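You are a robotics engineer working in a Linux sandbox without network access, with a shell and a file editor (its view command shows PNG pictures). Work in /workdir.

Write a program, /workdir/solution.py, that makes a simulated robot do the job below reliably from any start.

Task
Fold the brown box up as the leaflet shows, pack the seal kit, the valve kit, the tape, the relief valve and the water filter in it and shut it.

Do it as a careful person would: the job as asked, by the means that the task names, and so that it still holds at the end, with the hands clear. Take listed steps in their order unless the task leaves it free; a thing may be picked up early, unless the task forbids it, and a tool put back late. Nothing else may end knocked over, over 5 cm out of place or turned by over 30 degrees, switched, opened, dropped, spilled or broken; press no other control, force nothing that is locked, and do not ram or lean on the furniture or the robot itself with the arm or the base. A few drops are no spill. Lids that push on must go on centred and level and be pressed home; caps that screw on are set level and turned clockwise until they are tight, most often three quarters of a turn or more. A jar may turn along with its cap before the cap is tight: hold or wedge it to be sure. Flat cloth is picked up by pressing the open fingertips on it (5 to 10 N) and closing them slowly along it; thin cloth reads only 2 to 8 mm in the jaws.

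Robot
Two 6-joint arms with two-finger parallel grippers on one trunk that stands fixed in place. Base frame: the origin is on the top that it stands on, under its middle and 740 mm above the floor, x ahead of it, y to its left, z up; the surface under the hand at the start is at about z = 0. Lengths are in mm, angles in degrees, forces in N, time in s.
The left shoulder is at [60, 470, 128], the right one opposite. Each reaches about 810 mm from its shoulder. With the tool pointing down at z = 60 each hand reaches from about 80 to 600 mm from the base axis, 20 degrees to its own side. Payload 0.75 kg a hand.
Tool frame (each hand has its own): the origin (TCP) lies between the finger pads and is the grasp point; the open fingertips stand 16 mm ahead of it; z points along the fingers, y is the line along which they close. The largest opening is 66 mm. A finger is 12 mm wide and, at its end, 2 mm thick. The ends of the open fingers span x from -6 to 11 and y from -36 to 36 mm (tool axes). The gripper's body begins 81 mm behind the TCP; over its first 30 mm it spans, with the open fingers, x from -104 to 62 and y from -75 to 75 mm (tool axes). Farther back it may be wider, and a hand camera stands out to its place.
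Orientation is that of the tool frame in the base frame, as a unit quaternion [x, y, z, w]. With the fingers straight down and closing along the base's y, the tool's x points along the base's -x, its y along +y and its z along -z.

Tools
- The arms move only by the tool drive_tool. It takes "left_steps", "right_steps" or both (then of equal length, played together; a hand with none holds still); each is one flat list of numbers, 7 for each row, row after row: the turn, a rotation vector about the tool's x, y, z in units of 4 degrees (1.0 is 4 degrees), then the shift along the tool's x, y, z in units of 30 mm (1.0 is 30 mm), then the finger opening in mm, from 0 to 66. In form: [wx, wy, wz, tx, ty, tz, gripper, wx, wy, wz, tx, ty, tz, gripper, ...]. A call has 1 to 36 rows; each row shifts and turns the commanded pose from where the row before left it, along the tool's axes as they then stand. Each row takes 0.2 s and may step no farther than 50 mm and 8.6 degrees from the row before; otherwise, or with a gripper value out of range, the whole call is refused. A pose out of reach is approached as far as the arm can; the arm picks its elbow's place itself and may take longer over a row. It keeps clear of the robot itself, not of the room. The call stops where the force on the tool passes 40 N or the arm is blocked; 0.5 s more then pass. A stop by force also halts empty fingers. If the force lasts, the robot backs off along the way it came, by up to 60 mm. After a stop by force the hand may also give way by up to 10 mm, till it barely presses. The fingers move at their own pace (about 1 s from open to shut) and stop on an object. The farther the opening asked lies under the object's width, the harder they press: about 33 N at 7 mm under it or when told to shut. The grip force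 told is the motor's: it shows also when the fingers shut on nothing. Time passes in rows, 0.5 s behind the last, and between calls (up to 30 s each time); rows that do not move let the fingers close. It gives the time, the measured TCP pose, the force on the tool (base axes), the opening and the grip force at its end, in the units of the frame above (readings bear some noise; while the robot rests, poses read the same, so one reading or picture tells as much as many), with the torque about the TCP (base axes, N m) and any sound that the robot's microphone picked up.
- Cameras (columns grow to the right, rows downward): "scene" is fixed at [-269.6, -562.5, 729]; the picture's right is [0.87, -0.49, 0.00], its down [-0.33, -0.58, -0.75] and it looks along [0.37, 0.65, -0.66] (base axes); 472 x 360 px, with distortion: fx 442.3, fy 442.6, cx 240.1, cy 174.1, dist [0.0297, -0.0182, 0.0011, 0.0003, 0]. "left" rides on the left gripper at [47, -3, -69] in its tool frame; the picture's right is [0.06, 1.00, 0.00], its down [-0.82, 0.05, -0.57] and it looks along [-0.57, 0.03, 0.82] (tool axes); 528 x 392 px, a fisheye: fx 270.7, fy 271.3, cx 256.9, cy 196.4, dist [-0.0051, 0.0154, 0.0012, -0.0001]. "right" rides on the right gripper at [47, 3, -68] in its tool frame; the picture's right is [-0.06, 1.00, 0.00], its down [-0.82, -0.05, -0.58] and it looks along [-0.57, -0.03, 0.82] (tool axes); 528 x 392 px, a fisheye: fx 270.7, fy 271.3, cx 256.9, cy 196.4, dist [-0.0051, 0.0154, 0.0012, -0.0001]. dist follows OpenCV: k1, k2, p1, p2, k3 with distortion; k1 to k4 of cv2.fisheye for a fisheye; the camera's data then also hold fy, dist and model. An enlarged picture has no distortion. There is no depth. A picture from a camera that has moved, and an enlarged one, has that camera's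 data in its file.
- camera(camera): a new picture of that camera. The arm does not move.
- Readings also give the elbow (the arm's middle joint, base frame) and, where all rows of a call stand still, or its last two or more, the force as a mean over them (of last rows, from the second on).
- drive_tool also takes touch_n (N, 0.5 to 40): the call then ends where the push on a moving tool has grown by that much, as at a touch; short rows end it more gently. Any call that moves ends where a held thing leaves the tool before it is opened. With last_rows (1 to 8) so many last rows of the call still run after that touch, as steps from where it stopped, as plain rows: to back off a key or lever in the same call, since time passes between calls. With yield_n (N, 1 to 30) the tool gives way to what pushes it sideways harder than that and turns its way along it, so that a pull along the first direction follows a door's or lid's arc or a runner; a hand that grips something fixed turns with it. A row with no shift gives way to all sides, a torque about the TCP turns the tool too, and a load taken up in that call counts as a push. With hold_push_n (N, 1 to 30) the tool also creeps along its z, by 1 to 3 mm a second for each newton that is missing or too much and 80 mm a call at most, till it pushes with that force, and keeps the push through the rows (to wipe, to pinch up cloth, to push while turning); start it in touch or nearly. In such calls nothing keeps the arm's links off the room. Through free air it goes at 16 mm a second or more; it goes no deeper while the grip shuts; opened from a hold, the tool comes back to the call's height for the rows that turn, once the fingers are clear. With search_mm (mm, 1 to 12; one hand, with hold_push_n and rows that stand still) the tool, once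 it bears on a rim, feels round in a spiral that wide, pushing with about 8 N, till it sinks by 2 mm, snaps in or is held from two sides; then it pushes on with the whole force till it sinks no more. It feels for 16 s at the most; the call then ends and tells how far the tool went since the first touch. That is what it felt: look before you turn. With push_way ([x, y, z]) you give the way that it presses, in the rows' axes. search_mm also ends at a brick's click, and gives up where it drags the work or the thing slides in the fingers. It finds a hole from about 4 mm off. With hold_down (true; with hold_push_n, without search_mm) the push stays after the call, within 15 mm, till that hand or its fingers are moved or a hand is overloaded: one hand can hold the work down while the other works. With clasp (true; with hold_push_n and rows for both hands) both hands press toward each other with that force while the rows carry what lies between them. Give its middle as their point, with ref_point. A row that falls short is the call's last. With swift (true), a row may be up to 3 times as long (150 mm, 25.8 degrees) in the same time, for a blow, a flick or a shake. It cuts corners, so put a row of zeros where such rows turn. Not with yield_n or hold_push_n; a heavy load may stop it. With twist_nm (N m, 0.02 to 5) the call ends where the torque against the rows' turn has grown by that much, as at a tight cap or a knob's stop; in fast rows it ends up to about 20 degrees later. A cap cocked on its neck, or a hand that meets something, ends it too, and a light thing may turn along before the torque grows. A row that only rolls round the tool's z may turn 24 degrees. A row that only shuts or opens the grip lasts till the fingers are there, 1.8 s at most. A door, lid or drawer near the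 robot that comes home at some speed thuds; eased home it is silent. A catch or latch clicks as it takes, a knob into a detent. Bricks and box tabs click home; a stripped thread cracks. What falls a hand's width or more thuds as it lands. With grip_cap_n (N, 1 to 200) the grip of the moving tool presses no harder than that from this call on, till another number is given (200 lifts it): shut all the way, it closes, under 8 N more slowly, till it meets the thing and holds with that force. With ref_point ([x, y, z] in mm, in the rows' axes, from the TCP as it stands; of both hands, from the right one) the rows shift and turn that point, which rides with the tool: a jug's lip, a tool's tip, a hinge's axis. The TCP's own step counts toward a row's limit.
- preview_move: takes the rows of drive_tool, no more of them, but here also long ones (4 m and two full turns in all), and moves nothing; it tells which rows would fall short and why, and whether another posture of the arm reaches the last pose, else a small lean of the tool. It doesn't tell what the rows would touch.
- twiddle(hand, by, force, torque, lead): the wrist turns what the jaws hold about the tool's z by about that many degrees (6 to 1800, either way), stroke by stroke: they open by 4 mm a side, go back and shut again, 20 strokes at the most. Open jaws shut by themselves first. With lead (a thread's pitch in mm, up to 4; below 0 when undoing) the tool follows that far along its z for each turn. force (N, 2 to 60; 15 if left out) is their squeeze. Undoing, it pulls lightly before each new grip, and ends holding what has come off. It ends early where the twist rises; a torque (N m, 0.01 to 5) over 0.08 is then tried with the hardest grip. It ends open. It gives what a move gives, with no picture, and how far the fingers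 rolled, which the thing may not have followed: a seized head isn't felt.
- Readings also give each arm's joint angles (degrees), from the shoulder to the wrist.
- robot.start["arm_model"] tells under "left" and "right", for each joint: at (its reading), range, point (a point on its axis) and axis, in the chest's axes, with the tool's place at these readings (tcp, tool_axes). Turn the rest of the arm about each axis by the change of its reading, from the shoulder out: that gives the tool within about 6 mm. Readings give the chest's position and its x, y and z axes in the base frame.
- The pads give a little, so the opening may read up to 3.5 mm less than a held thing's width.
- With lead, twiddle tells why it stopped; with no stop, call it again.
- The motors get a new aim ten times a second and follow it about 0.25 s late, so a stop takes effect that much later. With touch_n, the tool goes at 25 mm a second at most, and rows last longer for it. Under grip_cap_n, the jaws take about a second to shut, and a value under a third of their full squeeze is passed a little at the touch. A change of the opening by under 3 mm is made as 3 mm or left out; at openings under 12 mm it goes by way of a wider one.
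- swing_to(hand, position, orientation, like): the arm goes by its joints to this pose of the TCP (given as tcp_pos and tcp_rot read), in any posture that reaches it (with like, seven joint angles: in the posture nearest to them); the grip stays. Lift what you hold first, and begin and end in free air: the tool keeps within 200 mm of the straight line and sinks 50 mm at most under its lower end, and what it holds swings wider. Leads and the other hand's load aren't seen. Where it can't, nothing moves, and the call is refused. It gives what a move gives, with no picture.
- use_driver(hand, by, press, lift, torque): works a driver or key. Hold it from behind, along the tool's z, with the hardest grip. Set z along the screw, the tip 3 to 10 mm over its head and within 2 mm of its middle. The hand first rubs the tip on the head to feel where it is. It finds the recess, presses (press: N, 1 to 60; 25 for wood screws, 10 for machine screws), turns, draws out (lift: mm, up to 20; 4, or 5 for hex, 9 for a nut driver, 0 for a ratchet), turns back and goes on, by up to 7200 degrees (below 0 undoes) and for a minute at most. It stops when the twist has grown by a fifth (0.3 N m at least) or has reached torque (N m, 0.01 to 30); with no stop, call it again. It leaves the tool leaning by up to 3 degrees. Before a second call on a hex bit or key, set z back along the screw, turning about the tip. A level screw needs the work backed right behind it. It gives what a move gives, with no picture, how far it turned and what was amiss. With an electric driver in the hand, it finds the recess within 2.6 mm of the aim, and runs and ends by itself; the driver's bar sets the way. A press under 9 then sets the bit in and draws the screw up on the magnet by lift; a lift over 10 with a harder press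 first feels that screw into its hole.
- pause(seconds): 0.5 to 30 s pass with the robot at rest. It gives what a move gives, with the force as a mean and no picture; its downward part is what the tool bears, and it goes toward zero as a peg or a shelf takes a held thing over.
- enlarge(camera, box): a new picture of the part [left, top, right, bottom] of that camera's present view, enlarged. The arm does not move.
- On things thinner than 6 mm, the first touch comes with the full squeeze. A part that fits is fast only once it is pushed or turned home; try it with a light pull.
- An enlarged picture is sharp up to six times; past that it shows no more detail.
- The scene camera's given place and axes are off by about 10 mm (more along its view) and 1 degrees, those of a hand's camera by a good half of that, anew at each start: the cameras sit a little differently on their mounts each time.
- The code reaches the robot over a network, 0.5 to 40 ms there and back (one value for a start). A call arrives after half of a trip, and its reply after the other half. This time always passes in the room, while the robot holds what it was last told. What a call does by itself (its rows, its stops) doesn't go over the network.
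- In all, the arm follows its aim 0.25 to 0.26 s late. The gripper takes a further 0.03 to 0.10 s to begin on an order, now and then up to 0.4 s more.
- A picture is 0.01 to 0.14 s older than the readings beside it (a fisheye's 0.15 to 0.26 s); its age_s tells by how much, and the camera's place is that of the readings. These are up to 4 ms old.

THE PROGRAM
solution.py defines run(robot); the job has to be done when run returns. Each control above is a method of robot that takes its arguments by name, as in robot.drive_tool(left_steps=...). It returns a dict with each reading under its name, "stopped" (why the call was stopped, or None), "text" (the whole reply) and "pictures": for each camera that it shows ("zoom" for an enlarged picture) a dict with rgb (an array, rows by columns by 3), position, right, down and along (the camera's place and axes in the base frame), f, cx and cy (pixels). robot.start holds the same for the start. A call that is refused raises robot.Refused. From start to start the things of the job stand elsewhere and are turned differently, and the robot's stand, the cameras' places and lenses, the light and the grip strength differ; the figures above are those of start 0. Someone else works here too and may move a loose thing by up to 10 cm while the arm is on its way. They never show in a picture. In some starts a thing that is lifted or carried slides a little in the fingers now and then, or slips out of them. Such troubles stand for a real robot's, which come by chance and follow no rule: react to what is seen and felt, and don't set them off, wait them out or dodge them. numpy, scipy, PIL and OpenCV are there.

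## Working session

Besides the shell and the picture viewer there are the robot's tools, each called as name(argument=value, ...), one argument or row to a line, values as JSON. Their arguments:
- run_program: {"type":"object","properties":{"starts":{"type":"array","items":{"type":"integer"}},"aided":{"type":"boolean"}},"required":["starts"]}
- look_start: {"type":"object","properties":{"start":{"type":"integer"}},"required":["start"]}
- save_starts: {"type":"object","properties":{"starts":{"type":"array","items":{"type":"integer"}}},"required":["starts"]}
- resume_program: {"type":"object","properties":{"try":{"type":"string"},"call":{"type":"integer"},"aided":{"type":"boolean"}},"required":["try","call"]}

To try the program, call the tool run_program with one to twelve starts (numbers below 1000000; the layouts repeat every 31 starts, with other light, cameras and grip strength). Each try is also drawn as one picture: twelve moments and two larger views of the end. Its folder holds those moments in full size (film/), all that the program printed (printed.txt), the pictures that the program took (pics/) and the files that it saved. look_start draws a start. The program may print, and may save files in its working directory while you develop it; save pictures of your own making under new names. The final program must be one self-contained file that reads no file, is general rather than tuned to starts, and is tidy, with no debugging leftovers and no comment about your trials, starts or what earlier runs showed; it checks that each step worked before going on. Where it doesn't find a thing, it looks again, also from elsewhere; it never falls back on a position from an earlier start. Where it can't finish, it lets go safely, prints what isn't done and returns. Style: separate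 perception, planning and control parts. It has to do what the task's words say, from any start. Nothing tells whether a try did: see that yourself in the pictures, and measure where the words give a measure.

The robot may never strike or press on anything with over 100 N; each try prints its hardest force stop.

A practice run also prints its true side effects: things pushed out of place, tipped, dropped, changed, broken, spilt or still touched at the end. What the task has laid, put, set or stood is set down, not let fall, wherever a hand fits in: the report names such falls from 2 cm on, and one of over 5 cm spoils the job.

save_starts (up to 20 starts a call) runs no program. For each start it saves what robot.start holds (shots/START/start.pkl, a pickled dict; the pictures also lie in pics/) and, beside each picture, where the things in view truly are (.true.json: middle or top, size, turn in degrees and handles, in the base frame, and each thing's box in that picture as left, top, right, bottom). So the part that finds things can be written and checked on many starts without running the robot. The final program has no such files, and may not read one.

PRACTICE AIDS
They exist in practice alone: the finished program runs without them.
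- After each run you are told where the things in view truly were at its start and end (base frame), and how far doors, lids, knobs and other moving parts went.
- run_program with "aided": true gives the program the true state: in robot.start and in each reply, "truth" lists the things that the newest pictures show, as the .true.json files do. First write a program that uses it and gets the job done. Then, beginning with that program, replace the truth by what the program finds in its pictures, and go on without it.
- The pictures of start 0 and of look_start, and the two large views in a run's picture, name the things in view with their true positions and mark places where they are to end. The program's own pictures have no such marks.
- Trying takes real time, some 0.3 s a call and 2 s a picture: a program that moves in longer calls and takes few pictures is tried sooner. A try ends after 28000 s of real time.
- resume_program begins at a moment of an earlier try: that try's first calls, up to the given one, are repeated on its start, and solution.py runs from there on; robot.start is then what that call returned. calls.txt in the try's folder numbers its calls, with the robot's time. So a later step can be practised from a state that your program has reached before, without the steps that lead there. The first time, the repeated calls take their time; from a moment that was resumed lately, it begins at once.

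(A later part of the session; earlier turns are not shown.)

```bash
cd /workdir && wc -l src/*.py dev/*.py && cat src/b_models.py src/e_planning.py
```

```text
   140 src/a_geometry.py
   184 src/b_models.py
   354 src/c_perception.py
   363 src/e_planning.py
   204 src/f_control.py
   165 src/g_cell.py
   354 src/h_job.py
    56 dev/ctl.py
   127 dev/dbg.py
     2 dev/e.py
    40 dev/fit0.py
    26 dev/kin.py
    98 dev/lib0.py
    16 dev/off.py
     2 dev/s2.py
  2131 total


# Balls (x, y, z, radius) that cover the hand's body in the tool frame, and one finger's at gap 0.
BODY_BALLS = np.array(
    [(0, y, -95, 22) for y in (-58, -29, 0, 29, 58)]
    + [(50, 0, -74, 14), (30, 0, -82, 12), (-82, 0, -103, 27), (-62, 0, -115, 24),
       (-35, 0, -110, 18), (-3, 0, -130, 27), (0, 0, -165, 35), (0, 0, -200, 38)], float)
FINGER_BALLS = np.array(
    [(3 - back / 22 + side * spread, 0.75 + 0.255 * min(back, 55), 16 - back, radius)
     for back, spread, radius in ((3, 3, 3), (9, 4, 4), (17, 4.5, 5.5), (28, 6.5, 7), (42, 9, 9),
                                  (56, 13, 11), (70, 14, 11), (86, 8, 12))
     for side in (-1, 1)])
LINK_BALLS = 12


def arm_balls(kinematics, q, gap):
    """Centres and radii of balls that cover the fingers, the hand and the arm, in this order."""
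    finger = FINGER_BALLS + vec(0, gap / 2, 0, 0)
    hand = np.vstack([finger, finger * vec(1, -1, 1, 1), BODY_BALLS])
    elbow, wrist, tcp, tool, _ = kinematics.links(q)
    elbow, wrist = elbow[..., None, :], wrist[..., None, :]
    along = np.linspace(0.15, 1, 6)[:, None]
    centres = np.concatenate([tcp[..., None, :] + hand[:, :3] @ np.swapaxes(tool, -1, -2),
                              wrist + along * (elbow - wrist),
                              elbow + along * (kinematics.shoulder - elbow)], -2)
    return centres, np.r_[hand[:, 3], np.full(6, 34.0), np.full(6, 45.0)]


CARD = 3.0          # thickness of the card


@dataclass(frozen=True)
class Panel:
    """A rigid part of the blank, in the flat blank's frame: x to its right, y toward its lid."""
    parent: str
    hinge: tuple            # a point of its crease
    outward: tuple          # direction from the crease across the panel
    outline: tuple

    @property
    def axis(self):
        return vec(self.outward[1], -self.outward[0], 0)

    @property
    def moment(self):
        """What it takes to fold the crease, in N mm."""
        return 1.7 * np.ptp(np.array(self.outline) @ self.axis[:2])

    def spot(self, out, along, z=0.0):
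        """A point so far out from the crease and along it; z is 0 on the outer face."""
        return vec(*self.hinge, z) + out * vec(*self.outward, 0) + along * self.axis

    def width(self, along):
        outs = np.arange(1, 160, 0.5)
        return outs[(outline_distance(self.outline, self.spot(outs[:, None], along)) > 0).argmax()] - 0.25


def make_panels():
    def whole(half):
        return tuple(half) + tuple((-x, y) for x, y in reversed(half))

    panels = {
        "base": Panel("", (0, 0), (0, 1), whole([(106.5, -81.5), (106.5, 81.5)])),
        "front": Panel("base", (0, -81.5), (0, -1), whole([(108, -134.6), (108, -81.5)])),
        "rim": Panel("front", (0, -134.6), (0, -1), whole([(103.5, -141.5), (103.5, -134.6)])),
        "inner": Panel("rim", (0, -141.5), (0, -1), whole(
            [(41.5, -192.1), (44, -195.1), (73.5, -195.1), (76.5, -192.1), (100.3, -192.1),
             (103.4, -141.5)])),
        "back": Panel("base", (0, 81.5), (0, 1), whole([(106.2, 81.5), (106.2, 134.6)])),
        "lid": Panel("back", (0, 134.6), (0, 1), whole([(102.3, 134.6), (102.3, 287.7)])),
        "flap": Panel("lid", (0, 287.7), (0, 1), whole([(96.5, 287.7), (85, 332)])),
    }
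    side = [(106.5, -78.5), (159.5, -78.5), (159.5, 78.5), (106.5, 78.5)]
    ear = [(110, 78.5), (157.5, 78.5), (157.5, 118.3), (147.5, 137.7), (110, 137.7)]
    wing = [(102.3, 141.2), (111, 143), (119.3, 148.3), (128.3, 158), (137.8, 172.5), (146.6, 190),
            (146.6, 263.3), (102.3, 280.6)]
    for name, s in (("right", 1), ("left", -1)):
        panels[f"{name} side"] = Panel(
            "base", (s * 106.5, 0), (s, 0), tuple((s * x, y) for x, y in side))
        panels[f"{name} wing"] = Panel(
            "lid", (s * 102.3, 215), (s, 0), tuple((s * x, y) for x, y in wing))
        for end, e in (("back", 1), ("front", -1)):
            panels[f"{name} {end} ear"] = Panel(
                f"{name} side", (s * 134, e * 78.5), (0, e), tuple((s * x, e * y) for x, y in ear))
    return panels


PANELS = make_panels()
HINGES = [name for name in PANELS if name != "base"]
STANDING = [name for name in HINGES if "side" in name or "ear" in name]
FRONT = ["front", "rim", "inner"]
SLOTS = [((s * 40.3, -77.3), (s * 77.2, -77.3), (s * 77.2, -72.7), (s * 40.3, -72.7)) for s in (1, -1)]


def outline_distance(outline, points):
    """Distance of points in a plane from a polygon's border, negative inside."""
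    start = np.array(outline)
    step = np.roll(start, -1, 0) - start
    dx, dy = points[..., None, 0] - start[:, 0], points[..., None, 1] - start[:, 1]
    share = np.clip((dx * step[:, 0] + dy * step[:, 1]) / (step ** 2).sum(1), 0, 1)
    distance = np.hypot(dx - share * step[:, 0], dy - share * step[:, 1]).min(-1)
    crossed = ((dy < 0) != (dy < step[:, 1])) & ((dx * step[:, 1] - dy * step[:, 0]) * step[:, 1] < 0)
    return np.where(crossed.sum(-1) % 2, -distance, distance)


@dataclass(frozen=True)
class Placed:
    """Something that stands on the table."""
    x: float
    y: float
    yaw: float

    @property
    def axes(self):
        return turn(Z, self.yaw)

    def at(self, x, y, z):
        """A point of its own frame, in the base frame."""
        return vec(self.x, self.y, 0) + self.axes @ vec(x, y, z)

    def local(self, points):
        return (points - vec(self.x, self.y, 0)) @ self.axes


@dataclass(frozen=True)
class Box(Placed):
    """Where the box stands, how far each crease is folded and how far its front is tipped up."""
    angles: dict = field(default_factory=lambda: dict.fromkeys(HINGES, 0.0))
    tip: float = 0.0
    z: float = 0.0

    def folded(self, angles):
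        return replace(self, angles={**self.angles, **angles})

    def tipped(self, by, about):
        """The box rocked on the crease of the panel `about`."""
        crease = vec(*PANELS[about].hinge, CARD / 2)
        box = replace(self, tip=self.tip + by)
        return box.moved(self.point(about, crease) - box.point(about, crease))

    def moved(self, shift):
        return replace(self, x=self.x + shift[0], y=self.y + shift[1], z=self.z + shift[2])

    @cached_property
    def frames(self):
        """For each panel the rotation and shift from the flat blank's frame to the base frame."""
        pivot, tipped = vec(*PANELS["back"].hinge, CARD / 2), self.axes @ turn(X, -self.tip)
        frames = {"base": (tipped, self.at(*pivot) + self.z * Z - tipped @ pivot)}
        for name in HINGES:
            panel = PANELS[name]
            rotation, shift = frames[panel.parent]
            own = rotation @ turn(panel.axis, self.angles[name])
            frames[name] = own, shift + (rotation - own) @ vec(*panel.hinge, CARD / 2)
        return frames

    def point(self, panel, flat):
        """Where a point of the flat blank is now."""
        rotation, shift = self.frames[panel]
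        return flat @ rotation.T + shift

    def directions(self, panel):
        """Away from the panel's crease, and out of its inner face."""
        rotation = self.frames[panel][0]
        return rotation @ vec(*PANELS[panel].outward, 0), rotation[:, 2]

    def distance(self, points, panels=PANELS):
        """Distance of points from the card."""
        nearest = np.full(points.shape[:-1], 1e3)
        for name in panels:
            rotation, shift = self.frames[name]
            corners = np.array(PANELS[name].outline)
            low, high = vec(*corners.min(0), 0), vec(*corners.max(0), CARD)
            nearest = np.minimum(nearest, block_distance((points - shift) @ rotation, low, high))
        return nearest


def block_distance(points, low, high):
    beyond = np.maximum(low - points, points - high)
    return np.sqrt((np.maximum(beyond, 0) ** 2).sum(-1)) + np.minimum(beyond.max(-1), 0)


LEAFLET = vec(210, 96, 265)     # half width, half depth and height of the leaning leaflet
BOARD = vec(110, 150, 12)       # the same of the board
LOAD = vec(88, 128, 36)         # and of the spares on it


# ======================================================================================
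# Planning
# ======================================================================================

AMPLE = 18.0        # more free space than this round an arm counts for nothing


@dataclass(frozen=True)
class Aim:
    """The tool's point `contact` is to be at `point`, pushing with `force`; gap None keeps the grip.

    `box` is how the box stands by then, where the hand changes that.
    """
    point: np.ndarray
    tool: np.ndarray
    gap: float = None
    force: np.ndarray = field(default_factory=ZERO.copy)
    contact: np.ndarray = field(default_factory=TIP.copy)
    speed: float = None
    box: Box = None

    @property
    def tcp(self):
        return self.point - self.tool @ self.contact

    def moved(self, shift, **changes):
        """The same aim shifted, and without force or speed of its own unless they are given."""
        return replace(self, **{"point": self.point + shift, "force": ZERO, "speed": None, **changes})

    def backed(self, by, **changes):
        """The same aim drawn back along the fingers."""
        return self.moved(-by * self.tool[:, 2], **changes)


def posture(roll, lean=0.0, toward=0.0):
    """The downward tool, rolled about the vertical, its fingers then leant toward a bearing."""
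    return turn(turn(Z, toward) @ -Y, lean) @ turn(Z, roll) @ DOWN


def segment_distance(points, start, end):
    share = np.clip((points - start) @ (end - start) / ((end - start) ** 2).sum(), 0, 1)
    return np.linalg.norm(points - start - share[..., None] * (end - start), axis=-1)


@dataclass
class Room:
    """What stands on the table, as far as it is known."""
    shoulders: list
    box: Box = None
    leaflet: Placed = None
    board: Placed = None

    def distance(self, points):
        """Distance from everything that must not be touched: camera mast, leaflet and spares."""
        return np.minimum.reduce([
            self.things_distance(points), segment_distance(points, vec(0, 0, 60), vec(-170, 0, 700)) - 36,
            np.maximum(np.hypot(points[..., 0], points[..., 1]) - 48, points[..., 2] - 55)])

    def things_distance(self, points):
        nearest = np.full(points.shape[:-1], 1e3)
        if self.leaflet:
            local = self.leaflet.local(points)
            face = (local - vec(0, -LEAFLET[1], 0)) @ unit(vec(0, -LEAFLET[2], 2 * LEAFLET[1]))
            nearest = np.minimum(nearest, np.maximum(block_distance(local, LEAFLET * vec(-1, -1, 0), LEAFLET), face))
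        for size in (BOARD, LOAD) if self.board else ():
            nearest = np.minimum(nearest, block_distance(self.board.local(points), size * vec(-1, -1, 0), size))
        return nearest

    def plinth_distance(self, points):
        """Distance from the arms' own turrets and base plates."""
        nearest = np.full(points.shape[:-1], 1e3)
        for shoulder in self.shoulders:
            local = points - shoulder * vec(1, 1, 0)
            nearest = np.minimum.reduce([
                nearest, segment_distance(local, ZERO, shoulder * Z) - 66,
                np.maximum(np.hypot(local[..., 0], local[..., 1]) - 108, local[..., 2] - 20),
                block_distance(local, vec(-200, -55, 0), vec(0, 55, 65))])
        return nearest


class Planner:
    """Finds postures and ways for one arm among the things on the table and the other arm."""

    def __init__(self, arm, room, other_balls=None):
        self.arm, self.room, self.other_balls = arm, room, other_balls

    def clearance(self, q, gap, box=None, spared=None):
        """Free space round the arm for each row of joint angles.

        With `spared`, the fingers are at work: they may touch the table and all panels but those.
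        """
        centres, radii = self.arm.balls(np.atleast_2d(q), gap)
        box, fingers = box or self.room.box, 2 * len(FINGER_BALLS)
        free = np.minimum(centres[..., 2], box.distance(centres))
        if spared is not None:
            free[:, :fingers] = box.distance(centres[:, :fingers], spared) + 8
        free = np.minimum(free, self.room.distance(centres))
        free[:, :-LINK_BALLS] = np.minimum(free, self.room.plinth_distance(centres))[:, :-LINK_BALLS]
        if self.other_balls:
            between = cdist(centres.reshape(-1, 3), self.other_balls[0]) - self.other_balls[1]
            free = np.minimum(free, between.min(1).reshape(free.shape) - 5)
        return (free - radii).min(1)

    def ease(self, q):
        """For each row of joint angles, a penalty for awkward joints, in mm of free space."""
        room = self.arm.kinematics.room(q)
        awkward = np.maximum(12 - room, 0) + np.maximum(30 - q[:, 4], 0) + np.maximum(50 - q[:, 2], 0)
        return np.where((room < 2) | (q[:, 4] < 12), -100.0, -0.2 * awkward - 0.01 * np.abs(q[:, 3]))

    def assess(self, motions, boxes, spared=()):
        """For motions of equally many aims: their merits, and the balls that the arm sweeps."""
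        count = len(motions[0])
        q = self.arm.joints_for([aim for motion in motions for aim in motion])
        merits = self.ease(q).reshape(-1, count).min(1)
        q = q.reshape(-1, count, 6)
        merits -= 100 * (np.abs(np.diff(q, axis=1)).max((1, 2), initial=0) > 120)
        merits -= 0.01 * np.abs(q[:, 0] - self.arm.q).sum(1)
        free, swept = np.full(len(motions), AMPLE), []
        for k, aim in enumerate(motions[0]):
            gap = self.arm.gap if aim.gap is None else aim.gap
            for box in [aim.box] if aim.box else boxes:
                free = np.minimum(free, self.clearance(q[:, k], gap, box, spared))
            swept.append(self.arm.balls(q[:, k], gap))
        return merits + free, np.concatenate([c for c, _ in swept], 1), np.concatenate([r for _, r in swept])

    def route(self, goal, gap):
        """Joint angles to pass through on a free way to the goal, or None."""
        start = self.arm.q
        if self.clearance(goal, gap)[0] < -3:
            return None
        needed = min(25.0, self.clearance([start, goal], gap).min() - 2)
        random = np.random.default_rng(0)
        ways = [[start, goal]]
        lifts = (0, 40, 90, 160, 240)
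        for before, after in itertools.product(lifts, lifts):
            ways.append([start, self.raised(start, before), self.raised(goal, after), goal])
        for _ in range(150):
            middle = self.raised((start + goal) / 2, 120) + random.normal(size=6) * vec(20, 25, 25, 15, 25, 30)
            ways.append([start, self.raised(start, random.uniform(0, 120)), middle,
                         self.raised(goal, random.uniform(0, 120)), goal])
        ways.sort(key=lambda way: np.linalg.norm(np.diff(way, axis=0) * vec(1, 1, 1, .3, .4, .2), axis=1).sum())
        best, most = None, -np.inf
        for way in ways:
            q = np.vstack([np.linspace(a, b, 2 + int(np.abs((b - a) * vec(1, 1, 1, .5, .5, .3)).max() / 2.5))
                           for a, b in zip(way, way[1:])])
            if self.arm.kinematics.room(q).min() < min(0, self.arm.kinematics.room(start)):
                continue
            if self.clearance(q[::5], gap).min() > most and self.clearance(q, gap).min() > most:
                best, most = way, self.clearance(q, gap).min()
                if most >= needed:
                    break
        return best if most >= min(needed, 4) else None

    def raised(self, q, height):
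        """The same wrist angles with the wrist so much higher."""
        tcp, tool = self.arm.kinematics.forward(q)
        higher = self.arm.kinematics.inverse(tcp + height * Z, tool, q)
        if self.arm.kinematics.room(higher) > 2 and higher[4] > 12:
            return higher
        return q - vec(0, height / 10, 0, 0, 0, 0)

    def lookouts(self, mount, targets, distances, count=400):
        """Free postures from which the hand's camera sees one of the targets."""
        random = np.random.default_rng(1)
        place, axes = mount
        gaze = axes @ unit(vec(0, -0.3, 1))     # above the fingers, which fill the picture's foot
        aims = []
        for _ in range(count):
            target = targets[random.integers(len(targets))]
            away = target - self.arm.kinematics.shoulder
            bearing = atan2(away[1], away[0])
            tool = posture(bearing + random.uniform(-110, 110), random.uniform(0, 50),
                           bearing + random.uniform(-130, 130))
            aims.append(Aim(target, tool, contact=place + random.uniform(*distances) * gaze))
        q = self.arm.joints_for(aims)
        steep = np.array([(aim.tool @ gaze)[2] < -0.6 for aim in aims])
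        q = q[steep & (self.arm.kinematics.room(q) > 10) & (q[:, 4] > 22) & (np.abs(q[:, 3]) < 70)]
        for share in np.linspace(1, 0.2, 6):
            q = q[self.clearance(self.arm.q + share * (q - self.arm.q), OPEN) > 35 * share] if len(q) else q
        return q


def spread_out(postures, count):
    """So many of the postures as unlike each other as can be, in the order of their roll."""
    scaled = postures * vec(2, 2, 2, 1.5, 1.5, 0.5)
    chosen = [np.linalg.norm(scaled - scaled.mean(0), axis=1).argmin()]
    while len(chosen) < min(count, len(postures)):
        chosen.append(cdist(scaled, scaled[chosen]).min(1).argmax())
    return sorted(postures[chosen], key=lambda q: q[5])


def best_pair(first, second):
    """Merit and indices of the best motions of two arms that keep clear of each other."""
    (merits, centres, radii), (other_merits, other_centres, other_radii) = first, second
    others = np.argsort(-other_merits)[:300]
    best = -np.inf, 0, 0
    for index in np.argsort(-merits)[:12]:
        apart = (cdist(other_centres[others].reshape(-1, 3), centres[index]) - radii).min(1)
        apart = np.minimum((apart.reshape(len(others), -1) - other_radii).min(1) - 5, AMPLE)
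        parts = np.array([np.full(len(others), merits[index]), other_merits[others], apart])
        total = parts.min(0) + 0.3 * (parts.mean(0) - parts.min(0))
        best = max(best, (total.max(), index, others[total.argmax()]))
    note("pair", round(best[0], 1), round(merits[best[1]], 1), round(other_merits[best[2]], 1))
    return best


def facing(fingers, closing):
    """The tool whose fingers point one way and close along another."""
    return np.column_stack([np.cross(closing, fingers), closing, fingers])


def across(box, panel, lean, side):
    """The tool that closes across a panel's crease, its fingers leaning toward the box's middle."""
    outward = box.axes @ vec(*PANELS[panel].outward, 0)
    return facing(-Z * cos(lean) - outward * sin(lean), side * (outward * cos(lean) - Z * sin(lean)))


def pressing_aims(box, panel, spots, shoulder):
    """Ways to press a panel down with both open fingertips at one of the spots."""
    aims = []
    for spot, lean, aside, roll in itertools.product(spots, (10, 22, 34, 46), range(-75, 76, 25), (0, 180)):
        point = box.point(panel, spot) + 4.75 * sin(lean) * Z
        toward = atan2(*(point - shoulder)[1::-1]) + aside
        aims.append(Aim(point, posture(toward + roll, lean, toward), OPEN))
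    return aims


def lever(crease, spot):
    return (spot - PANELS[crease].spot(0, 0)) @ vec(*PANELS[crease].outward, 0)


def lifting_aims(box, crease, panel, along, side, angle, squeeze, lean=12):
    """One open finger is set on the table at a panel's edge, pressed against it and taken up with it."""
    edge = PANELS[panel].spot(PANELS[panel].width(along), along)
    start, outward = box.point(panel, edge), box.axes @ vec(*PANELS[panel].outward, 0)
    contact = TIP + side * OPEN / 2 * Y + start[2] / cos(lean + 6) * vec(0, 0.1 * side, -1)
    down = Aim(start, across(box, panel, lean, side), OPEN, -10 * Z - squeeze[0] * outward, contact, 10)
    aims = [down.moved((6 + start[2] * sin(lean + 6)) * outward, force=-10 * Z, speed=15), down]
    for bend in np.linspace(0, angle - box.angles[crease], 9)[1:]:
        bent = box.folded({crease: box.angles[crease] + bend})
        out, inner = bent.directions(panel)
        force = (min(1, bend / 20) * 0.8 * PANELS[crease].moment / lever(crease, edge) * inner
                 - np.interp(bend, (5, angle - box.angles[crease]), squeeze) * out)
        aims.append(replace(down, point=bent.point(panel, edge), force=force, speed=15 + 2 * start[2]))
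    return aims


def pushing_aim(box, panel, along, side, lean, gap, force, overlap=14):
    """The back of a finger behind a panel's free edge."""
    out, inner = box.directions(panel)
    edge, tool = box.point(panel, PANELS[panel].spot(PANELS[panel].width(along), along)), across(box, panel, lean, side)
    back = -tool[:, 2] * cos(22) - side * tool[:, 1] * sin(22)
    up = back if back @ inner > 0 else out
    overlap = min(overlap, (edge[2] - 1) / max(up[2], 0.01))
    return Aim(edge - overlap * up, tool, gap, force, TIP - (gap / 2 + 1.3) * side * Y, box=box)


def folding_aims(box, panel, along, side, angle):
    """Shut fingers take a panel from where it stands round to the angle."""
    start, push, aims = box.angles[panel], PANELS[panel].moment / (PANELS[panel].width(along) - 10), []
    for now in np.linspace(start, angle, 10):
        bent = box.folded({panel: now})
        out, inner = bent.directions(panel)
        force = push * ((min(1, (now - start) / 25) + max(0, now - 135) / 16) * inner - max(0, 1.6 - now / 50) * out)
        aims.append(pushing_aim(bent, panel, along, side, min(22, 11 + now / 6), 0.0, force))
    return aims


def rolling_aims(box, side):
    """One finger pushes the front wall up and takes the inner wall over and down; the other closes in behind."""
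    aims = []
    for share in np.linspace(0, 1, 6):
        bent = box.folded({"front": box.angles["front"] * (1 - share) + 86 * share})
        aims.append(pushing_aim(bent, "inner", 0, side, 14, min(OPEN, 20 + 80 * share), 2 * share * bent.directions("inner")[1]))
    for bend in range(15, 156, 10):
        rim = min(max(bend / 2, bend - 13), 96)
        bent = box.folded({"front": 88, "rim": rim, "inner": bend - rim})
        gap = min(OPEN, box.local(bent.point("inner", PANELS["inner"].spot(42, 0)))[1] + 92 + (155 - bend) / 3)
        force = (np.interp(bend, (15, 75, 115, 155), (3, 6, 9, 7)) * bent.directions("inner")[1]
                 + np.interp(bend, (75, 115, 155), (-3, 0, -4)) * Z)
        aims.append(pushing_aim(bent, "inner", 0, side, 14 - bend / 13, gap, force, min(14, 20 - bend / 13)))
    return aims


def latching_aim(box, side, lean):
    """The fingers squeeze the double wall. As they lean further, they lift its tabs across the base."""
    return Aim(box.at(0, -75, 14), across(box, "front", lean, side), 0.0)


def pinching_aims(box, panel, spots, inward, leans=(0, -15, 15, -30, 30)):
    """Ways to take a panel between the fingertips at one of the spots, coming in along `inward`."""
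    rotation = box.frames[panel][0]
    return [Aim(box.point(panel, spot + CARD / 2 * Z), rotation @ facing(turn(Z, lean) @ inward, side * Z), 26.0)
            for spot, lean, side in itertools.product(spots, leans, (1, -1))]


def carried(aim, box, there, panel="base"):
    """The aim of a hand that holds a panel, once the box has got there."""
    (rotation, shift), (new_rotation, new_shift) = box.frames[panel], there.frames[panel]
    change = new_rotation @ rotation.T
    return Aim(change @ (aim.point - shift) + new_shift, change @ aim.tool, contact=aim.contact, box=there)


def passing(box, angles, count):
    """So many stages of the box on its way to these angles, from how it stands on."""
    return [box.folded({name: box.angles[name] + share * (angle - box.angles[name]) for name, angle in angles.items()})
            for share in np.linspace(0, 1, count)]


def creasing_aims(box, wing, side):
    """The fingers come down beside a raised wing, sweep it inward astride the lid and squeeze it nearly flat."""
    tool = box.frames["lid"][0] @ facing(turn(Z, 8 * PANELS[wing].outward[0]) @ -Y, side * Z)
    aims = [Aim(box.point("lid", vec(PANELS[wing].outward[0] * x, 255, z)), tool, gap, speed=speed)
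            for x, z, gap, speed in ((150, 5, 44, 60), (111, 5, 44, 60), (103, 13, 30, 20), (93, 9, 22, 20), (83, 5, 13, 20))]
    return [aims[0].backed(32)] + aims


def raising_aims(boxes, panel, along, side, lean, squeeze, overlap):
    """Shut fingers behind the free edge of the lid or of its flap follow it through the boxes."""
    aims = []
    for box in boxes:
        out, inner = box.directions(panel)
        slope = atan2(out[2], out @ box.axes @ Y)
        force = 1.5 * inner - np.interp(slope, (30, 70), (squeeze, 0)) * out
        aims.append(pushing_aim(box, panel, along, side, np.interp(slope, (20, 120), (lean, 20)), 0.0, force, overlap))
    return aims


def sliding_room(room, box, places, rising):
    """Free space round the box for each row of x, y and yaw.

    Flat card slides under the robot's feet: only the `rising` panels have to be clear of those.
    """
    points = box.local(EDGES.place(box)[0][::4])
    high = np.isin(np.array(list(PANELS))[EDGES.panel[::4]], rising)
    points = np.einsum("nij,pj->npi", turn(Z, places[:, 2]), points) + (places * vec(1, 1, 0))[:, None]
    return np.minimum.reduce([room.things_distance(points).min(1) + 4, room.distance(points[:, high]).min(1),
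                              room.plinth_distance(points[:, high]).min(1), np.full(len(places), 14)])


def berth(room, wish, rising):
    """A place near the wished one where the box is clear of things."""
    place = vec(wish.x, wish.y, wish.yaw)
    best = place
    for step, count in ((vec(5, 5, 2), 7), (vec(1.5, 1.5, 0.5), 3)):
        places = best + step * np.array(list(itertools.product(range(-count, count + 1), repeat=3)))
        free = sliding_room(room, wish, places, rising)
        best = places[(free - 0.15 * np.linalg.norm((places - place) * vec(1, 1, 3), axis=1)).argmax()]
    note("berth", best, round(sliding_room(room, wish, best[None], rising)[0]))
    return replace(wish, x=best[0], y=best[1], yaw=best[2])


def sliding_way(room, goal, rising):
    """The places to slide the box through on the freest way to the goal."""
    start, end = (vec(box.x, box.y, box.yaw) for box in (room.box, goal))
    middles = start + (end - start) * np.array(list(itertools.product((0.5, 0, 1, 1.5), (0.5, 0.1, 0.9), (0.5, 0, 1, 1.5))))
    free = [sliding_room(room, goal, np.r_[np.linspace(start, middle, 8), np.linspace(middle, end, 8)], rising).min()
            for middle in middles]
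    middle = middles[np.argmax(np.round(free))]
    note("way", middle, round(max(free)))
    return [replace(goal, x=middle[0], y=middle[1], yaw=middle[2]), goal]
```

```bash
cd /workdir && cat src/h_job.py
```

```text
# ======================================================================================
# The job
# ======================================================================================

class Job:
    """The steps of the leaflet, the packing and the shutting."""

    def __init__(self, cell):
        self.cell = cell
        self.mirror = np.sign(cell.back.kinematics.shoulder[1])
        self.far, self.near = ("right", "left") if self.mirror > 0 else ("left", "right")
        self.set = 0.58         # share of a held fold that stays

    @property
    def box(self):
        return self.cell.box

    def expect(self, angles):
        self.cell.room.box = self.box.folded(angles)

    def station(self, x, y, yaw):
        """The box at a place that is given as for a lid that points to the robot's left."""
        yaw = self.box.yaw + wrap(90 - self.mirror * (90 - yaw) - self.box.yaw)
        return replace(self.box, x=x, y=self.mirror * y, yaw=yaw)

    def take_stand(self, styles, motion, panel, spots, boxes, spared, folders=None):
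        """Brings one hand over the start of a motion and the other over a spot to hold the box by.

        Gives the hand that is to move, the style of motion that suits it and the other hand's hold.
        """
        cell, motions, plans = self.cell, [motion(style) for style in styles], []
        for folder in folders or (cell.back, cell.front):
            holder = cell.other(folder)
            holds = pressing_aims(boxes[0], panel, spots, holder.kinematics.shoulder)
            merit, chosen, hold = best_pair(cell.assess(folder, motions, boxes[:1]),
                                            cell.assess(holder, [[aim] for aim in holds], boxes, spared))
            plans.append((merit, chosen, folder, holder, holds[hold]))
            if merit > 12:
                break
        merit, chosen, folder, holder, hold = max(plans, key=lambda plan: plan[0])
        if merit < 1:
            raise Trouble("the hands have no room to work together")
        cell.travel({folder: motions[chosen][0], holder: hold.moved(20 * Z)})
        folder.trim()
        holder.trim()
        return folder, styles[chosen], hold

    def hold(self, holder, aim, press):
        holder.follow([aim.moved(3 * Z), aim.moved(ZERO, speed=20), aim.moved(ZERO, force=-press * Z)])

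    def work(self, folder, aims, speed=60.0):
        """Moves the folding hand while the holding hand leans against its push."""
        holder = self.cell.other(folder)
        steps = folder.steps_along(aims, speed)
        against = [(holder.q, replace(holder.aim, force=holder.aim.force * Z - aim.force * vec(0.55, 0.55, 0)))
                   for _, aim in steps]
        return play({folder: steps, holder: against})

    def withdraw(self, heights):
        """Lifts hands straight up to the given heights."""
        play({arm: arm.steps_along([arm.aim.moved(ZERO), arm.aim.moved(max(0, z - arm.aim.point[2]) * Z)], 100)
              for arm, z in heights.items()})

    def lift_edge(self, folder, aims):
        """Runs `lifting_aims` at the height at which the finger feels the table, and lets go."""
        folder.follow([aims[0].moved(5 * Z), aims[0]])
        level = np.clip(folder.miss()[2], -2, 3) * Z
        show(folder, "down")
        self.work(folder, [replace(aims[1], point=aims[1].point + level)])
        show(folder, "push")
        self.work(folder, [replace(aim, point=aim.point + level) for aim in aims[2:]])
        show(folder, "lift")
        self.work(folder, [aim.moved(12 * unit(aims[0].point - aims[1].point)) for aim in aims[:3:-1]], 90)

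    def overfold(self, folder, aims, seconds=8.0):
        """Runs a fold, holds it until it has set and backs off along the same way."""
        self.work(folder, aims)
        show(folder, "over")
        for _ in range(3):
            self.cell.wait(seconds / 3 - 0.7)
            folder.trim()
            self.work(folder, aims[-1:])
        show(folder, "held")

    def fold_side(self, name):
        """Leaflet step 2."""
        cell, panel = self.cell, PANELS[name]

        def lifting(style):
            return lifting_aims(self.box, name, name, *style, 48, (20, 17))

        def motion(style):
            return ([lifting(style)[0].moved(25 * Z)] + lifting(style)[::4]
                    + folding_aims(self.box.folded({name: 24}), name, *style, 156)[::3])

        spots = [panel.spot(-inside, along, CARD) for inside in (105, 120, 135, 150) for along in (-15, 0, 15)]
        folder, style, hold = self.take_stand(list(itertools.product((0, -15, 15), (1, -1))), motion, "base", spots,
                                              [self.box, self.box.folded({name: 156})], [])
        holder = cell.other(folder)
        self.hold(holder, hold, 28)
        cell.measure()
        for _ in range(6):
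            if self.box.angles[name] < 15:
                self.lift_edge(folder, lifting(style))
                self.expect({name: 19})
            else:
                aims = folding_aims(self.box, name, *style, 156)
                outward = self.box.axes @ vec(*panel.outward, 0)
                folder.follow([aims[0].moved(12 * outward + 12 * Z)], rest=3)
                self.overfold(folder, [aims[0].moved(7 * outward)] + aims)
                self.expect({name: self.set * 156, **{ear: -34 for ear in PANELS if PANELS[ear].parent == name}})
                self.work(folder, [aim.moved(4 * outward) for aim in folding_aims(self.box, name, *style, 156)[::-3]]
                          + [folding_aims(self.box, name, *style, 156)[0].moved(12 * outward + 30 * Z)], 90)
            cell.measure([name])
            if self.box.angles[name] > 62:
                self.withdraw({holder: 25, folder: 75})
                return
        raise Trouble(f"the {name} does not stand")

    def fold_ear(self, name, angle):
        """Leaflet step 3."""
        cell, box, wall = self.cell, self.box.folded({name: 0}), PANELS[name].parent
        up = vec(*PANELS[wall].outward, 0)

        def astride(grip):
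            return grip.moved(-24 * box.directions(name)[1] - 8 * box.directions(name)[0], gap=OPEN)

        def turning(grip, angles):
            return [carried(grip, box, box.folded({name: angle, wall: 92}), name) for angle in angles]

        def motion(grip):
            return [astride(grip).backed(40)] + turning(grip, np.linspace(0, angle, 6))

        spots = [vec(x, y, CARD) for x in (-45, 0, 45) for y in (-165, -110, -50, 0, 50, 110)]
        grips = pinching_aims(box, name, [PANELS[name].spot(44, 0) + 7 * up], -up)
        folder, grip, hold = self.take_stand(grips, motion, "base", spots, [box, box.folded({name: angle})], STANDING)
        holder = cell.other(folder)
        self.hold(holder, hold, 10)
        folder.follow([astride(grip), replace(grip, gap=40.0)])
        folder.grip(0, grip_cap_n=10)
        show(folder, "grip")
        self.work(folder, turning(grip, np.linspace(0, angle, 22)))
        cell.wait(6)
        show(folder, "held")
        folder.follow(turning(grip, np.linspace(angle, self.set * angle, 10)))
        folder.grip(grip.gap, grip_cap_n=200)
        self.expect({name: self.set * angle})
        play({folder: folder.steps_along([folder.aim.backed(45)], 100),
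              holder: holder.steps_along([hold, hold.moved(20 * Z)])})
        cell.measure([name], [wall])

    def lift_front(self):
        """Leaflet step 4."""
        cell = self.cell
        if sliding_room(cell.room, self.box, vec(self.box.x, self.box.y, self.box.yaw)[None], FRONT)[0] < 6:
            self.slide_to(170, 190, 0, FRONT)

        def lifting(box, side):
            if box.point("inner", PANELS["inner"].spot(50, 0))[2] < 7:
                return lifting_aims(box.folded({"front": 0}), "front", "inner", 0, side, 42, (14, 9))
            return lifting_aims(box, "front", "inner", 0, side, 84, (5, 0), lean=26)

        def motion(side):
            aims = lifting(self.box, side)
            return [aims[0].moved(25 * Z)] + aims[::4] + lifting(self.box.folded({"front": 9}), side)[::4]

        spots = [vec(x, y, CARD) for x in (-55, -30, 0, 30, 55) for y in (20, 35, 45)]
        folder, side, hold = self.take_stand((1, -1), motion, "base", spots, [self.box], STANDING, [cell.front])
        self.hold(cell.back, hold, 26)
        cell.measure()
        for _ in range(7):
            self.lift_edge(folder, lifting(self.box, side))
            self.expect({"front": 40 if self.box.angles["front"] > 3 else 9})
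            cell.measure(["front"])
            if self.box.angles["front"] > 30:
                self.withdraw({cell.back: 70, folder: 75})
                return
        raise Trouble("the front wall does not rise")

    def roll_front(self):
        """Leaflet steps 5 and 6."""
        cell, outward = self.cell, self.box.axes @ -Y

        def motion(side):
            return [rolling_aims(self.box, side)[0].moved(16 * outward + 5 * Z)] + rolling_aims(self.box, side)[::3]

        spots = [vec(x, y, CARD) for x in (-55, -30, 0, 30, 55) for y in (20, 35, 45)]
        folder, side, hold = self.take_stand((1, -1), motion, "base", spots, [self.box], STANDING, [cell.front])
        self.hold(cell.back, hold, 22)
        cell.measure([], ["front"])
        aims = rolling_aims(self.box, side)
        folder.follow([aims[0].moved(7 * outward)])
        self.work(folder, aims[:6])
        self.work(folder, aims[6:], 30)
        show(folder, "rolled")
        self.expect({"front": 90, "rim": 82, "inner": 98})
        clicks = 0
        for lean in (0, 9) * 5:
            clicks += folder.follow([latching_aim(self.box, side, lean)], 8, rest=2).count("click")
            show(folder, lean)
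            if clicks >= 2:
                folder.grip(30)
                self.withdraw({cell.back: 70, folder: 70})
                return
        raise Trouble("the tabs have not clicked home")

    def take_front(self):
        """The front hand pinches the double wall."""
        cell, arm = self.cell, self.cell.front

        def grip(side):
            return Aim(self.box.at(0, -78, 28), across(self.box, "front", 2, side), 30.0)

        aim = grip(cell.choose(arm, (1, -1), lambda side: [grip(side).backed(40), grip(side)]))
        cell.travel({arm: aim.backed(40)})
        arm.trim()
        arm.follow([aim])
        if not 5 < arm.grip(0) < 13:
            raise Trouble("the front wall is not between the fingers")
        return aim

    def raise_back(self):
        """Leaflet step 7. The front hand draws the lid clear, rocks it off the table and keeps hold of the box."""
        cell, holder, folder = self.cell, self.cell.front, self.cell.back
        cell.travel({folder: cell.resting(folder)})
        cell.measure()
        box, grip = self.box, self.take_front()
        stages = [box.tipped(-rock, "front").folded({"back": min(bend, 90), "lid": max(bend - 90, 0)})
                  for rock, bend in zip((15, 15, 14, 12, 9, 6, 3, 0, 0, 0), np.linspace(0, 110, 10))]

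        def raising(style):
            return raising_aims(stages, "flap", *style, 7, 25)

        holder.follow([carried(grip, box, box.tipped(-20, "front"))], 15)
        cell.room.box = stages[0]
        show(holder, "rocked")
        aims = raising(cell.choose(folder, list(itertools.product((0, -50, 50), (1, -1), (10, 0))), raising))
        outward = box.axes @ Y
        cell.travel({folder: aims[0].moved(22 * outward)})
        folder.trim()
        self.work(folder, aims[:1], 30)
        show(folder, "behind")
        together({folder: aims, holder: [
            replace(carried(grip, box, there.tipped(there.tip / 3, "front")), force=-aim.force * vec(1, 1, 0))
            for there, aim in zip(stages, aims)]}, 70)
        cell.wait(5)
        show(folder, "up")
        self.expect({"back": 53, "lid": 3})
        cell.room.box = box.folded(self.box.angles)
        back = [box.folded({"back": bend}) for bend in (90, 75, 60, 47)]
        self.work(folder, [aim.moved(ZERO, tool=folder.aim.tool) for aim in
                           (carried(folder.aim, stages[-1], there, "flap") for there in back)], 90)
        folder.shift(15 * outward + 60 * Z)
        cell.measure(["back"], ["lid"])

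    def turn_panel(self, folder, name, grip, stages, seconds, resting):
        """Pinches a panel, takes it through the stages, holds it there and lets it go where it rests."""
        box = self.box
        folder.follow([grip])
        if not 0.5 < folder.grip(0) < 6:
            raise Trouble(f"the {name} is not between the fingers")
        show(folder, "grip")
        self.work(folder, [carried(grip, box, there, name) for there in stages])
        self.cell.wait(seconds)
        show(folder, "held")
        folder.follow([carried(grip, box, there, name) for there in passing(stages[-1], resting, 8)])
        folder.grip(30)
        self.expect(resting)
        folder.follow([folder.aim.backed(32)])
        show(folder, "off")

    def fold_wing(self, name):
        """Leaflet step 8, first half."""
        cell, folder, box = self.cell, self.cell.back, self.box
        stages = passing(box, {name: 116}, 19)
        grips = [replace(grip, gap=50.0) for grip in
                 pinching_aims(box, name, [vec(PANELS[name].outward[0] * 134, 257, 0)], -Y, (0,))]
        index = cell.choose(folder, (0, 1), lambda index: [grips[index].backed(40)] + [
            carried(grips[index], box, there, name) for there in stages[::3]] + creasing_aims(box, name, 1 - 2 * index))
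        cell.travel({folder: grips[index].backed(40)})
        folder.trim()
        self.turn_panel(folder, name, grips[index], stages, 2, {name: 62})
        aims = creasing_aims(box, name, 1 - 2 * index)
        folder.follow(aims[:3])
        show(folder, "swept")
        folder.follow(aims[3:])
        cell.wait(6)
        show(folder, "flat")
        folder.follow(aims[-2::-1])
        self.expect({name: 93})
        cell.measure([name], ["back", "lid"])

    def fold_flap(self):
        """Leaflet step 8, second half. The lid is laid back meanwhile, which spares the wrist."""
        cell, folder, box = self.cell, self.cell.back, self.box

        def plan(style):
            along, side, back = style
            grip = pinching_aims(box, "flap", [vec(along, 316, 0)], -Y, (0,))[side]
            return replace(grip, gap=50.0), passing(box, {"flap": 112, "back": back}, 16)

        def motion(style):
            grip, stages = plan(style)
            return [grip.backed(40)] + [carried(grip, box, there, "flap") for there in stages[::3]]

        grip, stages = plan(cell.choose(folder, list(itertools.product((0, -40, 40), (0, 1), (40, 30, 20))), motion))
        cell.travel({folder: grip.backed(40)})
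        folder.trim()
        self.turn_panel(folder, "flap", grip, stages, 6, {"flap": 66, "back": box.angles["back"]})
        cell.measure(["back", "flap"], ["lid"])

    def slide(self, wall, *places):
        """Takes the box by a standing wall and slides it through the places."""
        cell, arm, box = self.cell, self.cell.back, self.box
        grips = pinching_aims(box, wall, [PANELS[wall].spot(31, along) for along in (0, -30, 30)],
                              -vec(*PANELS[wall].outward, 0))
        motions = [[grip.backed(45), grip] + [carried(grip, box, there.folded({wall: 94}), wall) for there in places]
                   for grip in grips]
        merits = cell.assess(arm, motions)[0]
        above, grip, *way = motions[merits.argmax()]
        note("slide", round(merits.max(), 1))
        cell.travel({arm: above, cell.front: cell.resting(cell.front)})
        arm.trim()
        arm.follow([grip])
        arm.grip(0)
        show(arm, "grip")
        arm.follow([aim.moved(Z, gap=None) for aim in (grip, *way)], 70)
        show(arm, "slid")
        arm.grip(grip.gap)
        cell.room.box = places[-1]
        arm.shift(-45 * arm.aim.tool[:, 2], 100)
        cell.measure([], [wall], 8)

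    def slide_to(self, x, y, yaw, rising):
        goal = berth(self.cell.room, self.station(x, y, yaw), STANDING + rising)
        self.slide(f"{self.far} side", *sliding_way(self.cell.room, goal, [
            name for name in HINGES if self.box.point(name, PANELS[name].spot(30, 0))[2] > 4]))

    def steps(self):
        """What is to be done, in order."""
        near, far = self.near, self.far
        ears = [f"{near} front ear", f"{near} back ear", f"{far} back ear", f"{far} front ear"]
        return [(f"fold the {far} side up", partial(self.fold_side, f"{far} side")),
                ("slide the blank clear of the mast", partial(self.slide_to, 168, 210, 0, [])),
                (f"fold the {near} side up", partial(self.fold_side, f"{near} side")),
                *[(f"fold the {ear} in", partial(self.fold_ear, ear, 154)) for ear in ears],
                ("fold the front wall up", self.lift_front),
                ("slide the lid clear of the arm", partial(self.slide_to, 175, 30, 5, HINGES)),
                ("roll the front wall over and lock it", self.roll_front),
                ("fold the back wall up", self.raise_back),
                *[(f"fold the {side} wing in", partial(self.fold_wing, f"{side} wing")) for side in (near, far)],
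                ("fold the flap in", self.fold_flap)]
```

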